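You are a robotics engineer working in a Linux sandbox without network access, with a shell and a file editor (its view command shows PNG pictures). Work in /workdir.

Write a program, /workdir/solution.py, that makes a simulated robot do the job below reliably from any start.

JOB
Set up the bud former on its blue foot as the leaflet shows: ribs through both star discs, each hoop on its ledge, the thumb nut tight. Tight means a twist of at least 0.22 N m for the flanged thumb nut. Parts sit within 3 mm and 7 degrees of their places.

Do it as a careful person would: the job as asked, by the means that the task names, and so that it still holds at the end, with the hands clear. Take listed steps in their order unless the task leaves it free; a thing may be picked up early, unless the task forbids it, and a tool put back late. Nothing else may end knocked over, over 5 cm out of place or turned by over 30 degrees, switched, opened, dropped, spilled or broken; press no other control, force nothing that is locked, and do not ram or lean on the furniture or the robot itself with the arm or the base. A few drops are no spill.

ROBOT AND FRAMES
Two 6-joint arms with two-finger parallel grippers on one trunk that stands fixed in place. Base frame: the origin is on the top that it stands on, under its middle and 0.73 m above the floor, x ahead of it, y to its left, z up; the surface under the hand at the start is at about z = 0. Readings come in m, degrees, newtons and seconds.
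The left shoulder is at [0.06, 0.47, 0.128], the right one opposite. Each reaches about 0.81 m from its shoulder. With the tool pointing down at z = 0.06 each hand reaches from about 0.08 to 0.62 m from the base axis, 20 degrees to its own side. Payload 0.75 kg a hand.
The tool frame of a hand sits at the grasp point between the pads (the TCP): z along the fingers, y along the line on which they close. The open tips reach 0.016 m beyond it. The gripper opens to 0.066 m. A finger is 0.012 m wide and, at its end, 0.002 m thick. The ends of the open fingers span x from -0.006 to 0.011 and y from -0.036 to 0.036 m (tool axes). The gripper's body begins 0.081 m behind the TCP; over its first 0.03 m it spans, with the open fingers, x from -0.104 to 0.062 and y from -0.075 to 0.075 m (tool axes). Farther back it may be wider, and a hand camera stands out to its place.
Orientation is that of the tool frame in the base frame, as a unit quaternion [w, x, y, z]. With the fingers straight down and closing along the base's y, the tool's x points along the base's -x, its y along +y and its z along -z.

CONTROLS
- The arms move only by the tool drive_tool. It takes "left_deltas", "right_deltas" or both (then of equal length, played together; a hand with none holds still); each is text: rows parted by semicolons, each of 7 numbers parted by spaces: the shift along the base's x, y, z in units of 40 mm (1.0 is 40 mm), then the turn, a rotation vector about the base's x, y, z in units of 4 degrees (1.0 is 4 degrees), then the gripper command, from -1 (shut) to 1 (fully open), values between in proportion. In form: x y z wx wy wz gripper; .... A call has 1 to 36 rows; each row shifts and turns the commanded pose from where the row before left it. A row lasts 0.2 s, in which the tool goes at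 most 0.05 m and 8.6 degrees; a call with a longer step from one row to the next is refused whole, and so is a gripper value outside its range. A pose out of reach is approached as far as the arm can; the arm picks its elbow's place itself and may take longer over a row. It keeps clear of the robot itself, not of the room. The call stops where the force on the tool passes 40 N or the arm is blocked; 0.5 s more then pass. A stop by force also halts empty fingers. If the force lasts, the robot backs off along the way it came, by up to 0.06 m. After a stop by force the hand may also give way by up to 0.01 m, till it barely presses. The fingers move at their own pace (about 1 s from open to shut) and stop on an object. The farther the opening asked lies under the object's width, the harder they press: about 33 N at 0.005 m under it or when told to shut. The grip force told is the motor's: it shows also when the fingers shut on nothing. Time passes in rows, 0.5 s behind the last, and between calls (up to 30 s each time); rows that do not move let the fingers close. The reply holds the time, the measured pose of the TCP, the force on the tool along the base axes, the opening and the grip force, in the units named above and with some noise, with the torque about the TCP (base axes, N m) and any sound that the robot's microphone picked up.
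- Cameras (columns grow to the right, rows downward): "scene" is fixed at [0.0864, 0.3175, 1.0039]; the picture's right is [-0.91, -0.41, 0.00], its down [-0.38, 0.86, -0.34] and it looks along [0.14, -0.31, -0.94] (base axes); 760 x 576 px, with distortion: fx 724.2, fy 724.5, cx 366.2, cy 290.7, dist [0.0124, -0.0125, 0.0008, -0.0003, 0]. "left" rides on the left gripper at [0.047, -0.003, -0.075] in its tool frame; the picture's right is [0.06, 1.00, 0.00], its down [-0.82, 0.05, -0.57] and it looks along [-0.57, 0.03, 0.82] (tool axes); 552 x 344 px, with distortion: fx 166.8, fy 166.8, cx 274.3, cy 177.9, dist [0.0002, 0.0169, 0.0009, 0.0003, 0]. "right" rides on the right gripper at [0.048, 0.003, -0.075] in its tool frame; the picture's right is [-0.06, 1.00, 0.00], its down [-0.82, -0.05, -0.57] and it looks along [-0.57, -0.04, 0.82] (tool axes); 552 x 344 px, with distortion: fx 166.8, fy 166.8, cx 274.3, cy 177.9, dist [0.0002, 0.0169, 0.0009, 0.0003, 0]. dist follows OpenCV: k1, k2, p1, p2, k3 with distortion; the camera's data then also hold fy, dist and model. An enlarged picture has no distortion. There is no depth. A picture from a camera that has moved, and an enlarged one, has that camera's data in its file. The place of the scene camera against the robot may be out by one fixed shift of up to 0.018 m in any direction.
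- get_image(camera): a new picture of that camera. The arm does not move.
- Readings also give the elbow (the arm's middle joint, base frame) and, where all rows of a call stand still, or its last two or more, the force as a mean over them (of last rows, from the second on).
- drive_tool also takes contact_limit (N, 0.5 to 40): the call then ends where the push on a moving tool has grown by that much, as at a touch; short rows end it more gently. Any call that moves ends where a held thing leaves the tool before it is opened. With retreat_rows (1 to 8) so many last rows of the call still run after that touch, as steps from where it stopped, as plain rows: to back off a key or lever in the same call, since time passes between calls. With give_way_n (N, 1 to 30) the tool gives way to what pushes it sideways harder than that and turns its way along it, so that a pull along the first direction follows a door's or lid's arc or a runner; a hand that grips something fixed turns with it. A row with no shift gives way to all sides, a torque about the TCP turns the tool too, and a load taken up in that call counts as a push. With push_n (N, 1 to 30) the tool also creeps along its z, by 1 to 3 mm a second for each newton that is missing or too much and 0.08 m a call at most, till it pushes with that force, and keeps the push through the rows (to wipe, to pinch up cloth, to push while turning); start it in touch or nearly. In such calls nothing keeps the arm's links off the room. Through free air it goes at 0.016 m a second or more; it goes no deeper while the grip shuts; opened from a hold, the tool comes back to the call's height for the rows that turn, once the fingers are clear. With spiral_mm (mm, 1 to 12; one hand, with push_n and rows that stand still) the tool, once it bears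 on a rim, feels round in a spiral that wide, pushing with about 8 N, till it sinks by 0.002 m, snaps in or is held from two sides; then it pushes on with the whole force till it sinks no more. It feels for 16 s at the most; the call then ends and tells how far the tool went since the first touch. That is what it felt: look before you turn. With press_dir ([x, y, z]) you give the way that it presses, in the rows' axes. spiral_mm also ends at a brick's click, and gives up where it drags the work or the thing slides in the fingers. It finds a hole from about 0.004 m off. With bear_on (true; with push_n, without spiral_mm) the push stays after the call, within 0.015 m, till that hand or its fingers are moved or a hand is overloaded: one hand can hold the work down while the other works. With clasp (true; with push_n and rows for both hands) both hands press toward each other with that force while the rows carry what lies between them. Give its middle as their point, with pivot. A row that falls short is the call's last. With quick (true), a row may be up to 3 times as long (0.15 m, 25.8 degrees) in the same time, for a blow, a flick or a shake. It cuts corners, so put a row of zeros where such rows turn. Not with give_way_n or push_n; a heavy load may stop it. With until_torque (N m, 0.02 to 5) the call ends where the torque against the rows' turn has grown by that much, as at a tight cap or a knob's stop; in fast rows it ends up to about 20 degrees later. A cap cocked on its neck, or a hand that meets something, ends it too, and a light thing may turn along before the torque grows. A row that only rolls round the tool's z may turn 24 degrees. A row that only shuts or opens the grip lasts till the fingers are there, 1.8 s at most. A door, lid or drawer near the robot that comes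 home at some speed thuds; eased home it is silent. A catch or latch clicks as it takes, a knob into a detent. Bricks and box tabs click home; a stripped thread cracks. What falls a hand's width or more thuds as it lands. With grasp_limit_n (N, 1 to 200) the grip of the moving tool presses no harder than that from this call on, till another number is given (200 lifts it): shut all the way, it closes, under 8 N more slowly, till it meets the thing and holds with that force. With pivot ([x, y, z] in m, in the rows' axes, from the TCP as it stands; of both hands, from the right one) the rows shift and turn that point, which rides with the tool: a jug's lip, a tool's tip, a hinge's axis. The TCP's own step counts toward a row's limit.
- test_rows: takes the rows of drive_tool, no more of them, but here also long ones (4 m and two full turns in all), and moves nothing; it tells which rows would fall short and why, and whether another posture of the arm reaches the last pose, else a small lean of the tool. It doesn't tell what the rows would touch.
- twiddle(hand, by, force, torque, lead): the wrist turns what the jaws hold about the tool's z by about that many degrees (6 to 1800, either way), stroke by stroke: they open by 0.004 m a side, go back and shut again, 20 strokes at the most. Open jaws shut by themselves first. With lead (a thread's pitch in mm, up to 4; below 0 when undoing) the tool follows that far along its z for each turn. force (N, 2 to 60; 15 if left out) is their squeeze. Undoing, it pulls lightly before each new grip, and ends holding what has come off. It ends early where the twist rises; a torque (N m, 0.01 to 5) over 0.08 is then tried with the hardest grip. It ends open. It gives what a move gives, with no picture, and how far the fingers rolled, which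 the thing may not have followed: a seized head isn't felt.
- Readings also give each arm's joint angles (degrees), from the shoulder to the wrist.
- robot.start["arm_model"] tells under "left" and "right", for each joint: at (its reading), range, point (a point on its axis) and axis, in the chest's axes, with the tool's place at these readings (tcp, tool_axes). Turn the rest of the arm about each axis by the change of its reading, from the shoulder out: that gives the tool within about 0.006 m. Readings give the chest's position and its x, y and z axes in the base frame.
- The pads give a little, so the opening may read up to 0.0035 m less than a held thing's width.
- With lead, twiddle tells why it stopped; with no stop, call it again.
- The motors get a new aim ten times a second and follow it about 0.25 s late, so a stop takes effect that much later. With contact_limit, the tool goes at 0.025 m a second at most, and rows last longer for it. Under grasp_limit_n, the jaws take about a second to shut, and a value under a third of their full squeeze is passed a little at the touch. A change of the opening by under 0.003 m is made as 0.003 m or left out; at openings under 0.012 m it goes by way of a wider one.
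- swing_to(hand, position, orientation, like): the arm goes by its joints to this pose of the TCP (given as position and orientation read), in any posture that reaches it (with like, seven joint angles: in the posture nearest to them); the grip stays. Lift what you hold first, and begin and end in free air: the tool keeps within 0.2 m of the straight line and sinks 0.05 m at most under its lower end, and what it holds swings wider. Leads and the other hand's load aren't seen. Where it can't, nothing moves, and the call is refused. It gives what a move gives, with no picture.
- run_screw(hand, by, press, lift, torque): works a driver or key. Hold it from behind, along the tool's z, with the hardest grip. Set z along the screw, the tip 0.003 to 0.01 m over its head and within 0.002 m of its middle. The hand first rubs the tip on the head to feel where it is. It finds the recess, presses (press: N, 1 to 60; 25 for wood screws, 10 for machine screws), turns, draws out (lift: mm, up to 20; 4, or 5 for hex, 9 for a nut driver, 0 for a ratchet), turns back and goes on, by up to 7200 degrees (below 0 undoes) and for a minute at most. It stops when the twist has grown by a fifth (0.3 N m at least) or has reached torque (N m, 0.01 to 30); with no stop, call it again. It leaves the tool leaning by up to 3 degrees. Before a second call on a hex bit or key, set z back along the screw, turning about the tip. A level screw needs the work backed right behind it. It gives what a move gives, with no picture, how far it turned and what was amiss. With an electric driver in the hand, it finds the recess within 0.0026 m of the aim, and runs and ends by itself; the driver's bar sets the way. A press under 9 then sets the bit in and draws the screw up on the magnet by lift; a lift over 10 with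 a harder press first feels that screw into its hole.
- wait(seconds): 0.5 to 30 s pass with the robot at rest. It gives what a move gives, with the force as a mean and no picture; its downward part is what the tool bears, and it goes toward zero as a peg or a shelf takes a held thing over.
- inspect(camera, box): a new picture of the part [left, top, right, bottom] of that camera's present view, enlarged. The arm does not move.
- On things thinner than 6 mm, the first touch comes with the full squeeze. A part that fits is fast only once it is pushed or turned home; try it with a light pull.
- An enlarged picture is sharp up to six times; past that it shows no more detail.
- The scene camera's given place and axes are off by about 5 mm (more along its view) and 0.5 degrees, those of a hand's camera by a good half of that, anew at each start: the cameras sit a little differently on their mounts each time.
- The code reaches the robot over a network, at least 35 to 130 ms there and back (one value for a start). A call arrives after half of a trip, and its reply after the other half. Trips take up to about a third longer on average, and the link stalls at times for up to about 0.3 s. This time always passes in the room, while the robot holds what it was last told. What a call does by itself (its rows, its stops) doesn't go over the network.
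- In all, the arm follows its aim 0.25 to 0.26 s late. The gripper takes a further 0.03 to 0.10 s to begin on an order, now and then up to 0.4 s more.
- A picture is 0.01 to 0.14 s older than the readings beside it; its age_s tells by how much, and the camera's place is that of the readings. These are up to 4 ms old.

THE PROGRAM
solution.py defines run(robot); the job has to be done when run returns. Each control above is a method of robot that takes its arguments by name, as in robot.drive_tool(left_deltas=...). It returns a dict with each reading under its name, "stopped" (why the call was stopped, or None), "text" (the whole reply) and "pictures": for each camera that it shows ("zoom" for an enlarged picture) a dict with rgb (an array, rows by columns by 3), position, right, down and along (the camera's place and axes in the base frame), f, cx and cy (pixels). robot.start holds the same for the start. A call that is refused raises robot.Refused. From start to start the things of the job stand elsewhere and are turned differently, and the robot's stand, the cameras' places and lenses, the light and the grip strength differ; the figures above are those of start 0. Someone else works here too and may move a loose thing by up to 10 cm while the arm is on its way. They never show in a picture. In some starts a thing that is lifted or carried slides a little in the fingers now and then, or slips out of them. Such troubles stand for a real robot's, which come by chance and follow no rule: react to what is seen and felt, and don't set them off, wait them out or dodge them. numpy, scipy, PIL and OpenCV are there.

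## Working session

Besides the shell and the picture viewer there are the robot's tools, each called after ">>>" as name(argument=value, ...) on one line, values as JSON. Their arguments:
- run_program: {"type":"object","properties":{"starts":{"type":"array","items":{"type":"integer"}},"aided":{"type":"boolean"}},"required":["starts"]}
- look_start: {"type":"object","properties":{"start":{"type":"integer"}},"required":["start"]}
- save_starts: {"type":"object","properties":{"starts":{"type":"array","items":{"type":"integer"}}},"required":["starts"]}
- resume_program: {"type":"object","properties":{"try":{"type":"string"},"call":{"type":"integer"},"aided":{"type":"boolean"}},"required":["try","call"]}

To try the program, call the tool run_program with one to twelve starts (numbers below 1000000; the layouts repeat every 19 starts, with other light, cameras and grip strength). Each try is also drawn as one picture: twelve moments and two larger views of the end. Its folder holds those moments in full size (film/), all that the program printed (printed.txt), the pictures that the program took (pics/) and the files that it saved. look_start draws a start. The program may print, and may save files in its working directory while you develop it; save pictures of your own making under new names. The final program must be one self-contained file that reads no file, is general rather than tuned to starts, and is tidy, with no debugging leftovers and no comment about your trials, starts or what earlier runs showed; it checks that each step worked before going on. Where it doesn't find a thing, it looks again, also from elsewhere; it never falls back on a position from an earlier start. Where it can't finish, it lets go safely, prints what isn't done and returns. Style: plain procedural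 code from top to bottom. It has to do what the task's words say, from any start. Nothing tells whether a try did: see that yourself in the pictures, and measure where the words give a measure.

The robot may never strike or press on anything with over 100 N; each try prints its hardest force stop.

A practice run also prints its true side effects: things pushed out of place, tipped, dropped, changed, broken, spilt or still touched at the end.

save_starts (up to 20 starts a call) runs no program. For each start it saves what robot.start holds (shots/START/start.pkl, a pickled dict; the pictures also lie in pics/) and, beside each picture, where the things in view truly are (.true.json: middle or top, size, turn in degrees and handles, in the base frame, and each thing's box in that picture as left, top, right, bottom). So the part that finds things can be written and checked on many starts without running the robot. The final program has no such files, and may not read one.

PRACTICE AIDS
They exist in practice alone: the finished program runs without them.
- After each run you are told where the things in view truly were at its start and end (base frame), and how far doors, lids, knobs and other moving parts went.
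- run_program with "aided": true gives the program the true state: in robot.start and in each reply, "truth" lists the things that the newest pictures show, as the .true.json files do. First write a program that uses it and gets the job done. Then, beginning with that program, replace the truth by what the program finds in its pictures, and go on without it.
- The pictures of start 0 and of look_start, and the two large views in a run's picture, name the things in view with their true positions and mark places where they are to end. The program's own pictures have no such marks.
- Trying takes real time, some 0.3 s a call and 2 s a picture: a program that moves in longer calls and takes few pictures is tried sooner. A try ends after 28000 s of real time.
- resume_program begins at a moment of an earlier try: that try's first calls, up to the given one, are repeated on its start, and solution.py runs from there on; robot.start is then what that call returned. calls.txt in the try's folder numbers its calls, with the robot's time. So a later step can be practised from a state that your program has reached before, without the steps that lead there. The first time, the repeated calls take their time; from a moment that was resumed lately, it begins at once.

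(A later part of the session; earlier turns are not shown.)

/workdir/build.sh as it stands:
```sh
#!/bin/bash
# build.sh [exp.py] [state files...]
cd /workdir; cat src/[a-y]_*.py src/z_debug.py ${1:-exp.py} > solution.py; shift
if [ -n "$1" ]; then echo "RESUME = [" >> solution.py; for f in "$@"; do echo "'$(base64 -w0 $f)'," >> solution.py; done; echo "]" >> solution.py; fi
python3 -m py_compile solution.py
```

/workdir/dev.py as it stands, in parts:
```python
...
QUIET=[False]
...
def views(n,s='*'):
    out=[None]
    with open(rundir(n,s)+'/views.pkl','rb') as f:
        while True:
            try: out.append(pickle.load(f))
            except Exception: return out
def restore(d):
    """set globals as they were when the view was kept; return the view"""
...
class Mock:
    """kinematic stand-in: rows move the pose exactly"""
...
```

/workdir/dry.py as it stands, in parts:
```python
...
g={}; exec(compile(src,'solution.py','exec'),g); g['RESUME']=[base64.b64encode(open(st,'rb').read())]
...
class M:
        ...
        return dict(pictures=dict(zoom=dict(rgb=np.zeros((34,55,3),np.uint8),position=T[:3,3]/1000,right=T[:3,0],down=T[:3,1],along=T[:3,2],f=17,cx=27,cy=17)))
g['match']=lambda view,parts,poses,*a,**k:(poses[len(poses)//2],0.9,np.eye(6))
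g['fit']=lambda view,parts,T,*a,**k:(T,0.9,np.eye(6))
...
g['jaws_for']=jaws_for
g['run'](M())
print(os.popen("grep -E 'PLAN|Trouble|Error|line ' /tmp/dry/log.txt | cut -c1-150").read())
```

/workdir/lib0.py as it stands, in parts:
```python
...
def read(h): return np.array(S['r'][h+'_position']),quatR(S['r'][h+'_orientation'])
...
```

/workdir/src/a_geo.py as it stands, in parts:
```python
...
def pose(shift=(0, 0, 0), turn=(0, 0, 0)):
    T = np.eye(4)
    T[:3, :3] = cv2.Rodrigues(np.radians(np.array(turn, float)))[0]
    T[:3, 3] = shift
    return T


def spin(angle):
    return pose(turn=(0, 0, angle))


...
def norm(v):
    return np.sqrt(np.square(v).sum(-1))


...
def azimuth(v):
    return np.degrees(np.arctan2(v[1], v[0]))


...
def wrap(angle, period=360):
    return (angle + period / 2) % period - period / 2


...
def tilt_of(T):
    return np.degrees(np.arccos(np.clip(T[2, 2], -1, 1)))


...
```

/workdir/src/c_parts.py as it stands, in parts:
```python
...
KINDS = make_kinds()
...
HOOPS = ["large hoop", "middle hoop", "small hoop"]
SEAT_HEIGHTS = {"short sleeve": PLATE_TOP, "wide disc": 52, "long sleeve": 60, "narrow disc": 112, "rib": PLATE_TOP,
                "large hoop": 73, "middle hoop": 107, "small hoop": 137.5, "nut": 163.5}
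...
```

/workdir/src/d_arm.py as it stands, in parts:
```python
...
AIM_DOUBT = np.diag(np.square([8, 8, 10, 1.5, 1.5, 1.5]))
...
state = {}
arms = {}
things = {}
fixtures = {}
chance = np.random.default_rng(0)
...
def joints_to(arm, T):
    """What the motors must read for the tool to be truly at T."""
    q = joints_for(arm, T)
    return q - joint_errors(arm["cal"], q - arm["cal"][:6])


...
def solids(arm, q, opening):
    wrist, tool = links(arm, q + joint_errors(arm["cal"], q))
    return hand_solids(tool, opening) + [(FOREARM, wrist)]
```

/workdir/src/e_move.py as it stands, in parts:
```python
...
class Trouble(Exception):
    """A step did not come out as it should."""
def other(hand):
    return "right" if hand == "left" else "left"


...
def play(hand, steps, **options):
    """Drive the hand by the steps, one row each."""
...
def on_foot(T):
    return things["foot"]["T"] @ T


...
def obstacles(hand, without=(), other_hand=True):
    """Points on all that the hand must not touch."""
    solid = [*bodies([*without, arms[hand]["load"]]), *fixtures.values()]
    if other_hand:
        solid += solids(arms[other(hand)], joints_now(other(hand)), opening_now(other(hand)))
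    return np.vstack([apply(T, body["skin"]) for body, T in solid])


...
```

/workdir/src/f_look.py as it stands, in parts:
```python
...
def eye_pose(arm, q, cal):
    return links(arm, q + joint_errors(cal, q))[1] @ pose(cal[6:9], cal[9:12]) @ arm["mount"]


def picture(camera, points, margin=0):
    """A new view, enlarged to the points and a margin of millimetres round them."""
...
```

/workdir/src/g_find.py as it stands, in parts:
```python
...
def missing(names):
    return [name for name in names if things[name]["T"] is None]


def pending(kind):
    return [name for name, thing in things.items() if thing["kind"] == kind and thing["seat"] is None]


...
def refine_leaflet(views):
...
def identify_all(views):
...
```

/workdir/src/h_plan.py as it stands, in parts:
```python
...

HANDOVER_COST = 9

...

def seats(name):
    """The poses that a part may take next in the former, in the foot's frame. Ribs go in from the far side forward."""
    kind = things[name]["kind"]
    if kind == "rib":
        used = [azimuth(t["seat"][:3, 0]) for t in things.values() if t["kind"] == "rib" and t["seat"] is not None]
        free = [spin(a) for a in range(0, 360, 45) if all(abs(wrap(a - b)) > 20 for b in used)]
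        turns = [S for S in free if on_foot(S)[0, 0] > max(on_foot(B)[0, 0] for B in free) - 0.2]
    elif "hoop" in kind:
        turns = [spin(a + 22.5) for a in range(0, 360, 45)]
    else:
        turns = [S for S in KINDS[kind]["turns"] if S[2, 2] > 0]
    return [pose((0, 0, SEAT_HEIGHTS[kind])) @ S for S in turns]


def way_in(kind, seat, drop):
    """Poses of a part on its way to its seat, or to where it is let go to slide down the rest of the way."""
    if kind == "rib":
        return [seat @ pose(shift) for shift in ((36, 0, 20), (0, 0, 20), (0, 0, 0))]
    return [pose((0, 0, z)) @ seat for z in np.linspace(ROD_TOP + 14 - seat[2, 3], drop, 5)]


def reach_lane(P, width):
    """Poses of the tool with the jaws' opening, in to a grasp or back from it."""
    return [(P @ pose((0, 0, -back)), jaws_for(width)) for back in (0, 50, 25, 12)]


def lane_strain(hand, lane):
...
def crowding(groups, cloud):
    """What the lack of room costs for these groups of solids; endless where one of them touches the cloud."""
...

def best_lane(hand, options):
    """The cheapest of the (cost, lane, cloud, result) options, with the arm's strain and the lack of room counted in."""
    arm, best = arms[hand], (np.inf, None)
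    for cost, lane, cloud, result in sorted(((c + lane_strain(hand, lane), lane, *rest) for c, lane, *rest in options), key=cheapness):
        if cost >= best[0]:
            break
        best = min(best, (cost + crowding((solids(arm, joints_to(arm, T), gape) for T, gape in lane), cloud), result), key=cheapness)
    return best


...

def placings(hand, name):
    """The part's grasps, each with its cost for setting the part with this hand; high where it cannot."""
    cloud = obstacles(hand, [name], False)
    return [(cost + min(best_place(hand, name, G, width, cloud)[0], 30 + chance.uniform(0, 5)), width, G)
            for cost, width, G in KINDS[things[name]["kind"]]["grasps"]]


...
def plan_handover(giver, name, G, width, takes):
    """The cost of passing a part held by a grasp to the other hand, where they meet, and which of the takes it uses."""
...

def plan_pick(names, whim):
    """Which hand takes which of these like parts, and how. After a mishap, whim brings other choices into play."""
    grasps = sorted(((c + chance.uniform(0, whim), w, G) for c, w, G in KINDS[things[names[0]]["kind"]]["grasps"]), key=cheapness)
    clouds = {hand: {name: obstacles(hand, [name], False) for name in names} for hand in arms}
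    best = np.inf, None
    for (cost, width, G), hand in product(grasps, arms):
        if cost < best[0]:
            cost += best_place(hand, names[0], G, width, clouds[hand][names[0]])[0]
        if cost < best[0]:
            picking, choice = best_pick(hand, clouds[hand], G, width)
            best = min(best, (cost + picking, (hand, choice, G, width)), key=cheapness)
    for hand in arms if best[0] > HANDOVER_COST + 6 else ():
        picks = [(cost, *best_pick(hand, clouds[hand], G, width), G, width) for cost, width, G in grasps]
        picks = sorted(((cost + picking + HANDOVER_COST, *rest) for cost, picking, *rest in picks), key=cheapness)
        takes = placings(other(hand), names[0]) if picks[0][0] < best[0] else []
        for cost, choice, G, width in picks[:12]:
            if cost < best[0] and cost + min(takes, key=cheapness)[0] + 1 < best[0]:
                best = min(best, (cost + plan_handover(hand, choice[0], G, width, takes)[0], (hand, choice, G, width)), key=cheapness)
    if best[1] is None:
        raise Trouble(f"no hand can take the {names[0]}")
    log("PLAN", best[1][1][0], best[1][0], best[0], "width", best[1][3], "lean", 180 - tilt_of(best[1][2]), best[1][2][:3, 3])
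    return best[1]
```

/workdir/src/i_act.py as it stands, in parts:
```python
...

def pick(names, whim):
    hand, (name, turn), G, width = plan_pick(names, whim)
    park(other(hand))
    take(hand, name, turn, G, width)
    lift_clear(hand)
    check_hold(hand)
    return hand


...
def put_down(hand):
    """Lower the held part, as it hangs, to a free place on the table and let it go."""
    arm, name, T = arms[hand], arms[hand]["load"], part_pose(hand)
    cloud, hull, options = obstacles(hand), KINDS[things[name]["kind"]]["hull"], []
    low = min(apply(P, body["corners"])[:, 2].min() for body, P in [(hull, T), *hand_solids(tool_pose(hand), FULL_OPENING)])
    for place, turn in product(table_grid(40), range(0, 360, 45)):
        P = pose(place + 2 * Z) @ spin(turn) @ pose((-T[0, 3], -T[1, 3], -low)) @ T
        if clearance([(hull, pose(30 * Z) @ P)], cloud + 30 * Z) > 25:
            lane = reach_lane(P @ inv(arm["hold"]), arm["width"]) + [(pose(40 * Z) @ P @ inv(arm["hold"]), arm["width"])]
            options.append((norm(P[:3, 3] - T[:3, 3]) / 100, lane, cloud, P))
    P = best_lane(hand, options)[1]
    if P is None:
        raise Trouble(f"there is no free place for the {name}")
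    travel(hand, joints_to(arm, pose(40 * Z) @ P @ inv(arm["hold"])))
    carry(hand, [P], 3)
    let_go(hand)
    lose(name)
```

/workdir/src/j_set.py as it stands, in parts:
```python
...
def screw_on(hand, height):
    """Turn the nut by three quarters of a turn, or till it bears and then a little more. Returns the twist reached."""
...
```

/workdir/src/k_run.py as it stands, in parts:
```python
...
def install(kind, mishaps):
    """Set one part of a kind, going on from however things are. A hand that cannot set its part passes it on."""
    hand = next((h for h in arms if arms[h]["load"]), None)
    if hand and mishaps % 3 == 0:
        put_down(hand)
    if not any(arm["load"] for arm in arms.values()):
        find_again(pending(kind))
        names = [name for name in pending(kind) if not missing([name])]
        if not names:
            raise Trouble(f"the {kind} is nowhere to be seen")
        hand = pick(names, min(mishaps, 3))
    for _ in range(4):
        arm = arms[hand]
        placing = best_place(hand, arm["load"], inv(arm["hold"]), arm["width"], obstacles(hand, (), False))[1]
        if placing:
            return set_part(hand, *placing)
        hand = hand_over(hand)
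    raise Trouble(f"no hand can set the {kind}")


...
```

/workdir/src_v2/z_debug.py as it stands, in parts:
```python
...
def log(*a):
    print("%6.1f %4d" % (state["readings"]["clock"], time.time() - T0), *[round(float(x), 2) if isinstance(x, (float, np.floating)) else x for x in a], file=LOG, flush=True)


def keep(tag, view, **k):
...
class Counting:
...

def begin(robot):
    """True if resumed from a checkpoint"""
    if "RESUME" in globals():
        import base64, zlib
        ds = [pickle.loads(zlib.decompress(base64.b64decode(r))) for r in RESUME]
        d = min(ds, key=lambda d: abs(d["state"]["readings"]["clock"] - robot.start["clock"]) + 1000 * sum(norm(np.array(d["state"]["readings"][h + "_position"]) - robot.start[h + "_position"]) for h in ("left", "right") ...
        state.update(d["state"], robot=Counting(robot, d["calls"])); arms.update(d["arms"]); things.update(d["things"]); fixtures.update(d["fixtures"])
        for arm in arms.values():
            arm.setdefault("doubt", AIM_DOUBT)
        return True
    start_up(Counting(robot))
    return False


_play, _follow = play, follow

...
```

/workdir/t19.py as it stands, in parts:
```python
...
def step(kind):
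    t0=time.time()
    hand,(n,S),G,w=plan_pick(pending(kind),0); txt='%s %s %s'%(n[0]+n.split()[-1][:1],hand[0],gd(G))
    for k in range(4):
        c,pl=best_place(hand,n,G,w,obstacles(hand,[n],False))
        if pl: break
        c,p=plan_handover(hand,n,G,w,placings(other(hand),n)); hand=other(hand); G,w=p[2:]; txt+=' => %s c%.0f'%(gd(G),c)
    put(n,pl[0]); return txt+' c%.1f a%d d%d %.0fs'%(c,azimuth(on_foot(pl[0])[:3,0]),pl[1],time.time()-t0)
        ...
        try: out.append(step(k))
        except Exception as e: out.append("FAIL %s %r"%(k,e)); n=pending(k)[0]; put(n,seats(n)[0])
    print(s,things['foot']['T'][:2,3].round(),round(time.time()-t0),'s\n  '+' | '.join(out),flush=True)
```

```bash
cd /workdir && python3 - <<'E'
def sub(f,a,b):
    s=open(f).read(); assert a in s,(f,a); open(f,'w').write(s.replace(a,b,1))
f='src/h_plan.py'
s=open(f).read()
i=s.index('def seats(name):'); j=s.index('def way_in(')
s=s[:i]+'''def seats(name):
    """The poses that a part may take next in the former, in the foot's frame, each with a cost."""
    kind = things[name]["kind"]
    height = pose((0, 0, SEAT_HEIGHTS[kind]))
    if kind in HOOPS:
        return [(0, height @ spin(a + 22.5)) for a in range(0, 360, 45)]
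    if kind != "rib":
        return [(0, height @ S) for S in KINDS[kind]["turns"] if S[2, 2] > 0]
    # The far sockets are filled first, since the hands cannot reach them over other ribs.
    used = [azimuth(t["seat"][:3, 0]) for t in things.values() if t["kind"] == "rib" and t["seat"] is not None]
    free = [height @ spin(a) for a in range(0, 360, 45) if all(abs(wrap(a - b)) > 20 for b in used)]
    farthest = max(on_foot(S)[0, 0] for S in free)
    return [(6 * (on_foot(S)[0, 0] < farthest - 0.2), S) for S in free if used or on_foot(S)[0, 0] == farthest]


'''+s[j:]
i=s.index('def best_lane('); j=s.index('def placings(')
s=s[:i]+'''def best_lane(hand, options, cloud):
    """The cheapest of the (cost, lane, result) options, with the arm's strain and the lack of room counted in."""
    arm, best = arms[hand], (np.inf, None)
    for cost, lane, result in sorted(((c + lane_strain(hand, lane), lane, result) for c, lane, result in options), key=cheapness):
        if cost >= best[0]:
            break
        best = min(best, (cost + crowding((solids(arm, joints_to(arm, T), gape) for T, gape in lane), cloud), result), key=cheapness)
    return best


def best_pick(hand, name, G, width, cloud):
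    """The cost of picking up the part with a grasp, and which of the part's own turns suits best."""
    places = [(things[name]["T"] @ S @ G, S) for S in KINDS[things[name]["kind"]]["turns"]]
    return best_lane(hand, [(0, reach_lane(P, width) + [(pose(30 * Z) @ P, width)], S) for P, S in places], cloud)


def best_place(hand, name, G, width, cloud):
    """The cost of setting the part with a grasp, its seat, and how far above the seat to let it go."""
    kind, options = things[name]["kind"], []
    for cost, seat in seats(name):
        for drop in (0,) if kind in ("rib", "nut") else (0, 8, 16, 24, 32, 44):
            way = [(T @ G, width) for T in way_in(kind, on_foot(seat), drop)]
            if lane_strain(hand, way[:1]) == np.inf:
                break
            options.append((cost + (drop / 16) ** 2, reach_lane(way[-1][0], width) + way, (seat, drop)))
    return best_lane(hand, options, cloud)


'''+s[j:]
i=s.index('def plan_pick(')
s=s[:i]+'''def plan_pick(name, whim):
    """Which hand takes the part, and how. After a mishap, whim brings other choices into play."""
    grasps = sorted(((c + chance.uniform(0, whim), w, G) for c, w, G in KINDS[things[name]["kind"]]["grasps"]), key=cheapness)
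    clouds, picks, best = {hand: obstacles(hand, [name], False) for hand in arms}, [], (np.inf, None)
    for (cost, width, G), hand in product(grasps, arms):
        picking, turn = best_pick(hand, name, G, width, clouds[hand]) if cost < best[0] else (np.inf, None)
        if cost + picking < best[0]:
            picks.append((cost + picking, (hand, turn, G, width)))
            best = min(best, (cost + picking + best_place(hand, name, G, width, clouds[hand])[0], picks[-1][1]), key=cheapness)
    takes = {hand: placings(other(hand), name) for hand in arms} if best[0] > HANDOVER_COST + 3 else {}
    for cost, (hand, turn, G, width) in sorted(picks, key=cheapness) if takes else ():
        if cost + HANDOVER_COST + min(takes[hand], key=cheapness)[0] + 1 < best[0]:
            cost += HANDOVER_COST + plan_handover(hand, name, G, width, takes[hand])[0]
            best = min(best, (cost, (hand, turn, G, width)), key=cheapness)
    if best[1] is None:
        raise Trouble(f"no hand can take the {name}")
    log("PLAN", name, best[1][0], best[0], "width", best[1][3], "lean", 180 - tilt_of(best[1][2]), best[1][2][:3, 3])
    return best[1]
'''
s=s.replace("HANDOVER_COST = 9","HANDOVER_COST = 12")
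open(f,'w').write(s)
f='src/i_act.py'
sub(f,'''def pick(names, whim):
    hand, (name, turn), G, width = plan_pick(names, whim)''','''def pick(name, whim):
    hand, turn, G, width = plan_pick(name, whim)''')
sub(f,"lane, cloud, P))\n    P = best_lane(hand, options)[1]","lane, P))\n    P = best_lane(hand, options, cloud)[1]")
sub('src/k_run.py','''        hand = pick(names, min(mishaps, 3))''','''        names.sort(key=lambda name: -things[name]["T"][0, 3])
        hand = pick(names[mishaps // 3 % len(names)], min(mishaps, 3))''')
sub('t19.py',"hand,(n,S),G,w=plan_pick(pending(kind),0);","n=max(pending(kind),key=lambda n:things[n]['T'][0,3]); hand,S,G,w=plan_pick(n,0);")
sub('t19.py',"seats(n)[0])","seats(n)[0][1])")
E
(timeout 570 python3 t19.py 0 1 2 3 4 5 > /tmp/a.txt 2>&1 &  timeout 570 python3 t19.py 10 9 6 7 8 11 > /tmp/b.txt 2>&1; wait); cat /tmp/a.txt /tmp/b.txt | sed -E 's/ d0//g; s/ [0-9]s//g'
```

```text
0 [325. -31.] 45 s
  ss r L60 z31 c1.2 a0 d8 | wd l L30 z13 c0.4 a-89 | ls l L-40 z45 c0.8 a165 | nd l L20 z15 c0.2 a-179 | r8 l L30 z134 c2.1 a0 | r7 r L-40 z72 c0.3 a-44 | r6 l L-10 z91 c1.1 a45 | r5 r L-30 z92 c0.5 a-89 | r4 l L-20 z92 c0.4 a90 | r3 l L-20 z92 c0.4 a135 | r2 r L-30 z92 c0.6 a-134 | r1 r L-20 z76 c0.3 a-179 | lh r L15 z11 c1.2 a112 d8 | mh r L24 z10 c1.4 a112 d8 | sh r L15 z11 c2.5 a157 d16 14s | nn l L20 z23 c0.3 a-89
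1 [323. -29.] 47 s
  ss r L60 z31 c1.2 a0 d8 | wd l L30 z13 c0.3 a-89 | ls l L30 z49 c0.6 a-89 | nd l L20 z15 c0.2 a-179 | r8 l L30 z134 c2.0 a0 | r7 r L-30 z92 c0.6 a-44 | r6 l L-20 z90 c0.7 a45 | r5 r L-30 z73 c0.2 a-89 | r4 l L-20 z74 c0.3 a90 | r3 r L-30 z76 c0.3 a-134 | r2 l L-30 z73 c0.4 a135 | r1 r L-20 z92 c0.6 a-179 | lh r L15 z11 c1.2 a112 d8 | mh r L15 z11 c2.1 a157 d8 | sh r L15 z11 c2.5 a157 d16 13s | nn r L0 z23 c1.4 a-89
2 [319. -29.] 41 s
  ss l L60 z31 c1.2 a0 d8 | wd l L30 z13 c0.3 a-89 | ls l L30 z49 c0.6 a-89 | nd l L20 z15 c0.2 a-179 | r8 l L30 z134 c1.9 a0 | r7 r L-30 z76 c0.2 a-44 | r6 l L-30 z76 c0.4 a45 | r5 r L-30 z76 c0.2 a-89 | r4 l L-30 z73 c0.3 a90 | r3 r L-30 z76 c0.3 a-134 | r2 l L-30 z73 c0.6 a135 | r1 l L-20 z74 c0.2 a-179 | lh r L15 z11 c1.2 a157 d8 | mh r L15 z11 c2.1 a157 d8 | sh r L0 z11 c3.4 a157 d24 12s | nn r L0 z23 c1.3 a-59
3 [371. -27.] 39 s
  ss l L60 z31 c1.4 a0 d8 | wd l L30 z13 c0.4 a-89 | ls l L-40 z45 c0.8 a165 | nd l L20 z15 c0.3 a-179 | r8 l L50 z133 c2.6 a0 | r7 r L-30 z76 c0.4 a-44 | r6 l L-30 z76 c1.4 a45 | r5 r L-30 z73 c0.2 a-89 | r4 l L-20 z74 c0.2 a90 | r3 r L-30 z76 c0.3 a-134 | r2 l L-30 z73 c0.6 a135 | r1 r L-20 z76 c0.3 a-179 | lh r L15 z11 c1.2 a157 d8 | mh r L0 z11 c3.3 a157 d24 | sh r L0 z11 c3.7 a157 d24 10s | nn r L10 z23 c0.6 a30
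4 [322.  18.] 59 s
  ss l L60 z31 c1.1 a0 d8 | wd l L30 z13 c0.2 a-89 | ls l L20 z49 c0.6 a-89 | nd l L10 z15 c0.1 a-179 | r8 l L10 z134 c1.1 a0 | r7 l L-20 z92 c0.5 a45 | r6 r L-50 z133 c2.0 a-44 | r5 l L-20 z92 c0.4 a90 | r4 r L-40 z133 c1.8 a-89 | r3 r L-30 z76 c0.3 a-134 | r2 l L-20 z90 c1.2 a135 | r1 l L-20 z74 c0.2 a-179 | lh r L15 z11 c1.2 a157 d8 10s | mh r L24 z10 c1.4 a157 d8 | sh r L24 z10 c2.4 a157 d16 21s | nn l L10 z23 c0.4 a-59
5 [322. -35.] 48 s
  ss r L60 z31 c1.1 a0 d8 | wd l L30 z13 c0.4 a-90 | ls r L40 z48 c0.7 a0 | nd l L20 z15 c0.2 a179 | r8 l L30 z134 c2.1 a0 | r7 r L-40 z75 c0.3 a-45 | r6 l L-10 z91 c1.2 a44 | r5 r L-30 z92 c0.5 a-90 | r4 l L-10 z91 c0.8 a89 | r3 r L-30 z76 c0.3 a-135 | r2 l L-20 z90 c1.2 a134 | r1 r L-20 z76 c0.3 a179 | lh r L15 z11 c1.2 a156 d8 | mh r L15 z11 c2.1 a156 d8 | sh r L0 z11 c3.4 a156 d24 13s | nn l L20 z23 c0.4 a-90
10 [365.  21.] 44 s
  ss l L60 z31 c1.2 a0 d8 | wd l L30 z13 c0.2 a-89 | ls l L30 z49 c0.6 a-89 | nd l L20 z15 c0.1 a-179 | r8 l L20 z134 c1.7 a0 | r7 l L0 z134 c6.8 a90 | r6 l L-10 z91 c0.8 a45 | r5 l L-10 z133 c6.4 a-179 | r4 l L-20 z92 c6.5 a135 | r3 r L-50 z133 c3.1 a-44 | r2 r L-50 z133 c1.9 a-89 | r1 r L-30 z76 c0.3 a-134 | lh r L15 z11 c1.2 a157 d8 | mh r L15 z11 c2.2 a157 d8 | sh r L15 z11 c2.6 a157 d16 15s | nn l L10 z23 c0.6 a-59
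9 [370. -33.] 57 s
  ss l L60 z31 c1.2 a0 d8 | wd l L30 z13 c0.5 a-90 | ls l L-40 z45 c0.8 a164 | nd l L20 z15 c0.3 a179 | r8 l L50 z133 c2.7 a0 | r7 r L-30 z92 c0.8 a-45 | r6 r L-30 z92 c6.5 a179 | r5 r L-30 z76 c6.2 a-90 | r4 l L-20 z74 c6.2 a89 | r3 r L-30 z76 c6.3 a-135 | r2 l L-30 z73 c6.8 a134 | r1 r L-20 z134 => L-70 z84 c9 c2.6 a44 | lh r L15 z11 c1.2 a112 d8 | mh r L24 z10 c1.4 a112 d8 | sh r L33 z9 c2.0 a112 17s | nn r L10 z23 c0.5 a29
6 [321. -35.] 49 s
  ss r L60 z31 c1.2 a0 d8 | wd l L40 z11 c0.3 a-90 | ls l L30 z49 c0.6 a-90 | nd l L20 z15 c0.1 a-90 | r8 l L30 z134 c2.1 a0 | r7 r L-40 z75 c0.3 a-45 | r6 l L-10 z91 c1.1 a44 | r5 l L-20 z92 c0.4 a89 | r4 r L-20 z92 c0.5 a-90 | r3 r L-20 z92 c0.6 a-135 | r2 r L-20 z92 c1.6 a134 | r1 r L-20 z76 c0.3 a179 | lh r L15 z11 c1.2 a112 d8 | mh r L15 z11 c2.1 a157 d8 | sh r L33 z9 c2.1 a-157 d8 15s | nn r L0 z23 c1.1 a-60
7 [323. -31.] 52 s
  ss l L60 z31 c1.2 a0 d8 | wd l L30 z13 c0.4 a-89 | ls l L30 z49 c0.6 a-89 | nd l L20 z15 c0.2 a-179 | r8 l L30 z134 c2.0 a0 | r7 r L-60 z74 c0.5 a-44 | r6 l L-10 z91 c1.0 a45 | r5 l L-10 z91 c0.8 a90 | r4 r L-40 z133 c1.8 a-89 | r3 r L-20 z92 c0.5 a-134 | r2 l L-10 z91 c1.3 a135 | r1 r L-20 z76 c0.3 a-179 | lh r L15 z11 c1.2 a112 d8 | mh r L0 z11 c3.2 a157 d24 | sh r L15 z11 c2.5 a157 d16 19s | nn r L0 z23 c1.3 a-59
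8 [323. -31.] 47 s
  ss l L60 z31 c1.2 a0 d8 | wd l L30 z13 c0.4 a-90 | ls l L30 z49 c0.6 a-90 | nd l L20 z15 c0.2 a179 | r8 l L30 z134 c2.0 a0 | r7 r L-30 z76 c0.2 a-45 | r6 l L-20 z92 c0.8 a44 | r5 l L-20 z92 c0.4 a89 | r4 r L-30 z92 c0.5 a-90 | r3 r L-30 z76 c0.3 a-135 | r2 l L-20 z90 c1.7 a134 | r1 r L-20 z76 c0.3 a179 | lh r L15 z11 c1.2 a157 d8 | mh r L15 z11 c2.1 a157 d8 | sh r L0 z11 c3.4 a157 d24 14s | nn r L-10 z22 c0.5 a-90
11 [322. -26.] 44 s
  ss l L60 z31 c1.2 a0 d8 | wd l L30 z13 c0.3 a-90 | ls l L30 z49 c0.6 a-90 | nd l L20 z15 c0.2 a179 | r8 l L30 z134 c1.9 a0 | r7 r L-30 z92 c0.6 a-45 | r6 l L-20 z92 c0.8 a44 | r5 l L-20 z92 c0.4 a89 | r4 r L-30 z92 c0.5 a-90 | r3 r L-30 z76 c0.3 a-135 | r2 l L-30 z76 c0.3 a134 | r1 l L-20 z74 c0.2 a179 | lh r L15 z11 c1.2 a157 d8 | mh r L15 z11 c2.1 a157 d8 | sh r L0 z11 c3.4 a157 d24 11s | nn r L10 z23 c0.4 a29
```

```bash
cd /workdir && df -h . | tail -1; du -sh runs/017_start0 runs/017_start0/* | head -12; python3 - <<'E'
f='src/z_debug.py'
s=open(f).read()
i=s.index('def begin(robot):'); j=s.index('_play, _follow = play, follow')
s=s[:i]+'''_start_up, _survey, _run = start_up, survey, run


def start_up(robot):
    if "RESUME" not in globals():
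        return _start_up(Counting(robot))
    import base64, zlib
    ds = [pickle.loads(zlib.decompress(base64.b64decode(r))) for r in RESUME]
    d = min(ds, key=lambda d: abs(d["state"]["readings"]["clock"] - robot.start["clock"]) + 1000 * sum(norm(np.array(d["state"]["readings"][h + "_position"]) - robot.start[h + "_position"]) for h in ("left", "right")))
    state.update(d["state"], robot=Counting(robot, d["calls"])); arms.update(d["arms"]); things.update(d["things"]); fixtures.update(d["fixtures"])
    state.setdefault("observer", None)
    for arm in arms.values():
        arm.setdefault("doubt", AIM_DOUBT); arm.setdefault("width", 66)
    for t in things.values():
        t.setdefault("last", [])
        if t["seat"] is not None and t["kind"] != "nut":
            STEPS.remove(t["kind"])


def survey():
    if "RESUME" not in globals():
        _survey()
        log("MISSING", missing(things))


def print(*a, _p=print, **k):
    if "file" not in k:
        log("PRINT", *a)
    _p(*a, **k)


def run(robot):
    try:
        _run(robot)
    except Exception:
        log(traceback.format_exc()); print(traceback.format_exc()[-250:])
    log("END")


'''+s[j:]
open(f,'w').write(s)
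s=open('dry.py').read()
s=s.replace("g['run'](M())","g['squared']=lambda v,k,T:T\nso=g['screw_on']; NN=[0]\ndef screw_on(h,z):\n    so(h,z); NN[0]+=1; return 0.35*(NN[0]>2)\ng['screw_on']=screw_on\ng['run'](M())")
s=s.replace("g['match']=lambda view,parts,poses,*a,**k:(poses[len(poses)//2],0.9,np.eye(6))","g['match']=lambda view,parts,poses,*a,**k:(poses[0 if sys._getframe(2).f_code.co_name in('tighten',) or sys._getframe(3).f_code.co_name=='confirm' else len(poses)//2],0.9,np.eye(6))")
s=s.replace("'PLAN|Trouble|Error|line '","'PLAN|PLACE|HANDOVER|TROUBLE|PRINT|Trouble|Error|line |END'")
open('dry.py','w').write(s)
E
echo "" > exp.py; ./build.sh && time python3 dry.py runs/018_start9/state_72.pkl
```

```text
/dev/vda        252G  2.8G   79G   4% /
70M	runs/017_start0
The bud former is set up and its nut is tight.
 162.7    2 PLAN short sleeve left 1.75 width 24 lean 60.0 [-5.68  0.   31.17]
 180.1    2 PLACE short sleeve left drop 8 -0.29
 222.1    4 PLAN wide disc left 1.36 width 54.39 lean 30.0 [ -0.   -43.79  13.16]
 241.9    5 PLACE wide disc left drop 0 -90.29
 277.9    8 PLAN long sleeve left 0.98 width 24 lean 40.0 [ 7.06  0.   45.52]
 299.5    8 PLACE long sleeve left drop 0 164.71
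 335.7   10 PLAN narrow disc left 0.63 width 41.61 lean 20.0 [ -0.   -30.77  15.63]
 354.9   10 PLACE narrow disc left drop 0 179.71
 378.9   11 PLAN rib 8 left 5.04 width 6 lean 50.0 [ 24.48   0.   133.06]
 394.1   12 PLACE rib 8 left drop 0 -0.29
 435.7   14 PLAN rib 7 right 2.23 width 6 lean 30.0 [50.83 -0.   92.18]
 459.3   14 PLACE rib 7 right drop 0 -45.29
 498.7   17 PLAN rib 6 right 7.78 width 6 lean 30.0 [50.83 -0.   92.18]
 522.3   18 PLACE rib 6 right drop 0 -90.29
 565.5   21 PLAN rib 5 right 7.45 width 6 lean 30.0 [61.17  0.   73.68]
 593.7   22 PLACE rib 5 right drop 0 179.71
 640.3   25 PLAN rib 4 left 7.44 width 6 lean 20.0 [60.09  0.   74.66]
 668.1   26 PLACE rib 4 left drop 0 89.71
 711.9   28 PLAN rib 3 right 7.62 width 6 lean 30.0 [56.83 -0.   76.18]
 739.5   29 PLACE rib 3 right drop 0 -135.29
 780.7   32 PLAN rib 2 left 7.89 width 6 lean 30.0 [61.17  0.   73.68]
 803.1   32 PLACE rib 2 left drop 0 134.71
 844.7   42 PLAN rib 1 right 22.33 width 6 lean 20.0 [ 28.39  -0.   134.37]
 874.5   43 HANDOVER rib 1 right 8.53 [445.   -90.32 218.05]
 917.9   45 PLACE rib 1 left drop 0 44.71
 958.3   55 PLAN large hoop right 2.02 width 4 lean 15.0 [-2.5  72.48 11.11]
 980.7   55 PLACE large hoop right drop 8 157.21
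1013.1   64 PLAN middle hoop right 2.96 width 4 lean 24.0 [-2.5  61.18 10.51]
1030.3   64 PLACE middle hoop right drop 8 157.21
1057.3   81 PLAN small hoop right 3.71 width 4 lean 15.0 [-2.5  43.48 11.11]
1074.1   81 PLACE small hoop right drop 16 157.21
1094.5   82 PLAN nut right 2.39 width 29 lean 10.0 [ 0.7   0.19 23.28]
1111.9   82 PLACE nut right drop 0 29.71
1273.7   83 PRINT The bud former is set up and its nut is tight.
1273.7   83 END

real	1m24.864s
user	1m26.574s
sys	0m0.147s
```

```bash
cd /workdir && cat > exp.py <<'E'


_log, TROUBLES = log, [0]


def log(*a):
    _log(*a)
    if a[0] == "PRINT" and "Mishap" in a[1]:
        TROUBLES[0] += 1
        keep("mishap", picture("scene", [things["foot"]["T"][:3, 3] + 80 * Z], 250))
    if a[0] in ("PLAN", "HANDOVER", "TROUBLE") and (TROUBLES[0] > 5 or state["readings"]["clock"] > 2200):
        raise RuntimeError("limit")
E
./build.sh
```

```text
(no output)
```

>>> run_program(starts=[0,2,8,9,10,12,13,14,15,16,17,18])

```text
start 0: the program did not end by itself; ended at 162 s after 72 calls; force stops 0; side effects: none; picture: runs/026_start0/film.png
truly, at the start (base frame, m): plywood rib middle [0.228, 0.115, 0.082], turned -93.0 degrees; plywood rib middle [0.264, 0.113, 0.082], turned -93.0 degrees; plywood rib middle [0.3, 0.112, 0.082], turned -93.0 degrees; plywood rib middle [0.336, 0.11, 0.082], turned -93.0 degrees; plywood rib middle [0.372, 0.108, 0.082], turned -93.0 degrees; plywood rib middle [0.408, 0.107, 0.082], turned -93.0 degrees; plywood rib middle [0.444, 0.105, 0.082], turned -93.0 degrees; plywood rib middle [0.48, 0.103, 0.082], turned -93.0 degrees; short sleeve middle [0.127, 0.013, 0.018], turned 45.0 degrees; wide star disc middle [0.259, 0.253, 0.028],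 turned -162.0 degrees; long sleeve middle [0.144, 0.294, 0.026], turned -108.0 degrees; narrow star disc middle [0.454, 0.316, 0.028], turned -162.0 degrees; large former hoop middle [0.192, -0.232, 0.03], turned 176.0 degrees; middle former hoop middle [0.35, -0.244, 0.03], turned 176.0 degrees; small former hoop middle [0.192, -0.232, 0.03], turned 176.0 degrees; flanged thumb nut middle [0.458, 0.016, 0.01], turned 96.0 degrees
truly, at the end (base frame, m): plywood rib middle [0.228, 0.115, 0.082], turned -93.0 degrees; plywood rib middle [0.264, 0.113, 0.082], turned -93.0 degrees; plywood rib middle [0.3, 0.112, 0.082], turned -93.0 degrees; plywood rib middle [0.336, 0.11, 0.082], turned -93.0 degrees; plywood rib middle [0.372, 0.108, 0.082], turned -93.0 degrees; plywood rib middle [0.408, 0.107, 0.082], turned -93.0 degrees; plywood rib middle [0.444, 0.105, 0.082], turned -93.0 degrees; plywood rib middle [0.48, 0.103, 0.082], turned -93.0 degrees; short sleeve middle [0.127, 0.013, 0.018], turned 45.0 degrees; wide star disc middle [0.259, 0.253, 0.028], turned -162.0 degrees; long sleeve middle [0.144, 0.294, 0.026], turned -108.0 degrees; narrow star disc middle [0.454, 0.316, 0.028], turned -162.0 degrees; large former hoop middle [0.192, -0.232, 0.03], turned 176.0 degrees; middle former hoop middle [0.35, -0.244, 0.03], turned 176.0 degrees; small former hoop middle [0.192, -0.232, 0.03], turned 176.0 degrees; flanged thumb nut middle [0.458, 0.016, 0.01], turned 96.0 degrees

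start 2: the simulator could not run this start; take another

start 8: the program did not end by itself; ended at 160 s after 72 calls; force stops 0; side effects: none; picture: runs/026_start8/film.png
truly, at the start (base frame, m): plywood rib middle [0.159, 0.105, 0.082], turned -90.0 degrees; plywood rib middle [0.195, 0.105, 0.082], turned -90.0 degrees; plywood rib middle [0.231, 0.106, 0.082], turned -90.0 degrees; plywood rib middle [0.267, 0.106, 0.082], turned -90.0 degrees; plywood rib middle [0.303, 0.106, 0.082], turned -90.0 degrees; plywood rib middle [0.339, 0.106, 0.082], turned -90.0 degrees; plywood rib middle [0.375, 0.106, 0.082], turned -90.0 degrees; plywood rib middle [0.411, 0.106, 0.082], turned -90.0 degrees; short sleeve middle [0.149, 0.255, 0.018], turned 105.0 degrees; wide star disc middle [0.238, 0.252, 0.028], turned 177.0 degrees; long sleeve middle [0.321, 0.324, 0.026], turned 136.0 degrees; narrow star disc middle [0.443, 0.243, 0.028], turned 177.0 degrees; large former hoop middle [0.239, -0.212, 0.03], turned 171.0 degrees; middle former hoop middle [0.395, -0.236, 0.03], turned 171.0 degrees; small former hoop middle [0.239, -0.212, 0.03], turned 171.0 degrees; flanged thumb nut middle [0.101, -0.003, 0.01], turned -76.0 degrees
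truly, at the end (base frame, m): plywood rib middle [0.159, 0.105, 0.082], turned -90.0 degrees; plywood rib middle [0.195, 0.105, 0.082], turned -90.0 degrees; plywood rib middle [0.231, 0.106, 0.082], turned -90.0 degrees; plywood rib middle [0.267, 0.106, 0.082], turned -90.0 degrees; plywood rib middle [0.303, 0.106, 0.082], turned -90.0 degrees; plywood rib middle [0.339, 0.106, 0.082], turned -90.0 degrees; plywood rib middle [0.375, 0.106, 0.082], turned -90.0 degrees; plywood rib middle [0.411, 0.106, 0.082], turned -90.0 degrees; short sleeve middle [0.149, 0.255, 0.018], turned 105.0 degrees; wide star disc middle [0.238, 0.252, 0.028], turned 177.0 degrees; long sleeve middle [0.321, 0.324, 0.026], turned 136.0 degrees; narrow star disc middle [0.443, 0.243, 0.028], turned 177.0 degrees; large former hoop middle [0.239, -0.212, 0.03], turned 171.0 degrees; middle former hoop middle [0.395, -0.236, 0.03], turned 171.0 degrees; small former hoop middle [0.239, -0.212, 0.03], turned 171.0 degrees; flanged thumb nut middle [0.101, -0.003, 0.01], turned -76.0 degrees

start 9: the simulator could not run this start; take another

start 10: the simulator could not run this start; take another

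start 12: the simulator could not run this start; take another

start 13: the program ran to its end; ended at 24 s after 2 calls; force stops 0; side effects: none; picture: runs/026_start13/film.png
truly, at the start (base frame, m): plywood rib middle [0.227, 0.123, 0.082], turned -97.0 degrees; plywood rib middle [0.262, 0.119, 0.082], turned -97.0 degrees; plywood rib middle [0.298, 0.114, 0.082], turned -97.0 degrees; plywood rib middle [0.334, 0.11, 0.082], turned -97.0 degrees; plywood rib middle [0.369, 0.106, 0.082], turned -97.0 degrees; plywood rib middle [0.405, 0.101, 0.082], turned -97.0 degrees; plywood rib middle [0.441, 0.097, 0.082], turned -97.0 degrees; plywood rib middle [0.477, 0.092, 0.082], turned -97.0 degrees; short sleeve middle [0.213, -0.04, 0.018], turned -112.0 degrees; wide star disc middle [0.216, 0.303, 0.028], turned 164.0 degrees; long sleeve middle [0.146, 0.034, 0.026], turned 133.0 degrees; narrow star disc middle [0.414, 0.247, 0.028], turned 164.0 degrees; large former hoop middle [0.201, -0.225, 0.03], turned -175.0 degrees; middle former hoop middle [0.358, -0.211, 0.03], turned -175.0 degrees; small former hoop middle [0.201, -0.225, 0.03], turned -175.0 degrees; flanged thumb nut middle [0.147, 0.148, 0.01], turned -179.0 degrees
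truly, at the end (base frame, m): plywood rib middle [0.227, 0.123, 0.082], turned -97.0 degrees; plywood rib middle [0.262, 0.119, 0.082], turned -97.0 degrees; plywood rib middle [0.298, 0.114, 0.082], turned -97.0 degrees; plywood rib middle [0.334, 0.11, 0.082], turned -97.0 degrees; plywood rib middle [0.369, 0.106, 0.082], turned -97.0 degrees; plywood rib middle [0.405, 0.101, 0.082], turned -97.0 degrees; plywood rib middle [0.441, 0.097, 0.082], turned -97.0 degrees; plywood rib middle [0.477, 0.092, 0.082], turned -97.0 degrees; short sleeve middle [0.213, -0.04, 0.018], turned -112.0 degrees; wide star disc middle [0.216, 0.303, 0.028], turned 164.0 degrees; long sleeve middle [0.146, 0.034, 0.026], turned 133.0 degrees; narrow star disc middle [0.414, 0.247, 0.028], turned 164.0 degrees; large former hoop middle [0.201, -0.225, 0.03], turned -175.0 degrees; middle former hoop middle [0.358, -0.211, 0.03], turned -175.0 degrees; small former hoop middle [0.201, -0.225, 0.03], turned -175.0 degrees; flanged thumb nut middle [0.147, 0.148, 0.01], turned -179.0 degrees
Giving up: no free way for the right hand
Not done: short sleeve, wide disc, long sleeve, narrow disc, rib, rib, rib, rib, rib, rib, rib, rib, large hoop, middle hoop, small hoop, nut

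start 14: the simulator could not run this start; take another

start 15: the simulator could not run this start; take another

start 16: the simulator could not run this start; take another

start 17: the simulator could not run this start; take another

start 18: the simulator could not run this start; take another
```

```bash
cd /workdir; ls runs | grep 026; ls -la runs/026_start0 | head -20; tail -5 runs/026_start0/log.txt | cut -c1-200; tail -5 runs/026_start8/log.txt | cut -c1-200; cat runs/026_start0/printed.txt | tail; cat runs/026_start13/log.txt | cut -c1-200; free -m; tail -3 runs/026_start0/calls.txt
```

```text
026_start0
026_start10
026_start12
026_start13
026_start14
026_start15
026_start16
026_start17
026_start18
026_start2
026_start8
026_start9
total 9788
drwxr-xr-x  4 agent agent    4096 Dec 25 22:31 .
drwxr-xr-x 67 agent agent    4096 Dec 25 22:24 ..
-rw-r--r--  1 agent agent    1412 Jan  1  1970 calls.txt
drwxr-xr-x  2 agent agent    4096 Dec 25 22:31 film
-rw-r--r--  1 agent agent 1617314 Jan  1  1970 film.png
-rw-r--r--  1 agent agent    4531 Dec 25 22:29 log.txt
-rw-r--r--  1 agent agent   42663 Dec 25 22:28 moves.pkl
drwxr-xr-x  2 agent agent    4096 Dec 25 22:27 pics
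-rw-r--r--  1 agent agent       0 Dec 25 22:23 printed.txt
-rw-r--r--  1 agent agent   88226 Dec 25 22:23 solution.py
-rw-r--r--  1 agent agent 8229521 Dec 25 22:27 views.pkl
 152.6  268 pic 25 survey 
 157.0  275 pic 26 survey 
 162.4  281 square foot [4.54 3.2 ]
 162.4  295 leaflet [511.58  36.94   0.  ] [538.58  48.69   0.62] 0.9
 162.4  342 rack [0.18 0.29 0.79 0.8  0.76 0.77 0.81 0.72 0.69 0.67 0.38 0.27]
 150.4  274 pic 25 survey 
 154.7  280 pic 26 survey 
 160.0  286 square foot [4.45 3.47]
 160.0  301 leaflet [494.43  28.93   0.  ] [514.85  11.     1.54] 0.92
 160.0  342 rack [0.33 0.28 0.79 0.8  0.78 0.77 0.77 0.8  0.79 0.78 0.24 0.38]
   0.0    1 leaflet [522.81 -74.74  -0.31] 0.84
   0.0    8 TEXT clock: 6.0 | left_position: [0.3482, 0.472, 0.2548] | left_orientation: [0.138, 0.003, 0.99, -0.006] | left_contact_force: [3.1, 1.4, 3.6] | left_torque: [0.0, 0.17, -0.05] | left_gri
   6.0   17 PRINT Giving up: no free way for the right hand
  24.1   41 PRINT Not done: short sleeve, wide disc, long sleeve, narrow disc, rib, rib, rib, rib, rib, rib, rib, rib, large hoop, middle hoop, small hoop, nut
  24.1   41 END
               total        used        free      shared  buff/cache   available
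Mem:            3984         328        3714          13         131        3656
Swap:              0           0           0
70 157.0 s drive_tool
71 157.1 s inspect
72 162.4 s drive_tool
```

```bash
cd /workdir && dmesg 2>/dev/null | tail -5; for s in 2 9 10 12 14 15 16 17 18; do echo $s $(tail -1 runs/026_start$s/log.txt | cut -c1-100); done; ps aux --sort=-rss | head -5 | cut -c1-150; cat > t33.py <<'E'
import resource
def rss(t): print(t,resource.getrusage(resource.RUSAGE_SELF).ru_maxrss//1024,'MB',round(time.process_time(),1),'s')
from dev import *
rss('import')
QUIET[0]=True
m=Mock(0); start_up(m); rss('startup')
V=views(26,0); vs=[restore(d) for d in V[1:] if d['tag']=='survey']; print(vs[0]['rgb'].shape,len(vs)); del V
for v in vs: v['T']=eye_pose(arms[v['camera']],v['q'],arms[v['camera']]['cal'])
rss('views'); del fixtures['unseen']
refine_leaflet(vs); rss('leaflet'); identify_all(vs); rss('all'); print(missing(things))
E
python3 t33.py
```

```text
2 161.9 448 leaflet [507.09 -42.53 0. ] [537.09 -29.74 -0.11] 0.83
9 165.1 807 rack [0.27 0.37 0.81 0.77 0.72 0.74 0.8 0.8 0.78 0.65 0.23 0.27]
10 155.2 456 rack [0.21 0.32 0.67 0.67 0.55 0.64 0.65 0.71 0.73 0.67 0.4 0.31]
12 157.8 479 rack [0.31 0.27 0.87 0.8 0.84 0.8 0.77 0.8 0.83 0.84 0.45 0.35]
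14 163.4 509 rack [0.22 0.27 0.83 0.79 0.74 0.7 0.71 0.69 0.69 0.73 0.27 0.22]
15 161.4 438 leaflet [504.72 -25.81 0. ] [523.1 -46.62 0.08] 0.85
16 158.5 317 rack [0.21 0.27 0.65 0.81 0.81 0.77 0.79 0.65 0.81 0.69 0.24 0.41]
17 158.7 495 rack [0.19 0.18 0.8 0.81 0.74 0.74 0.73 0.68 0.72 0.77 0.26 0.42]
18 164.9 806 rack [0.19 0.19 0.75 0.73 0.69 0.72 0.72 0.72 0.72 0.57 0.38 0.44]
USER       PID %CPU %MEM    VSZ   RSS TTY      STAT START   TIME COMMAND
root         1  0.2  0.3  66112 13612 ?        S<Ll 16:57   1:00 /process_api --firecracker-init --addr 0.0.0.0:2024 --max-ws-buffer-size 32768 --bloc
agent    29569  0.0  0.1   7112  4212 ?        R    22:38   0:00 ps aux --sort=-rss
agent      444  0.0  0.0   6068  3548 ?        Ss   16:57   0:00 bash /dev/fd/3
import 109 MB 1.6 s
startup 169 MB 2.5 s
(347, 552, 3) 12
views 221 MB 2.6 s
leaflet 257 MB 8.6 s
all 581 MB 74.4 s
[]
```

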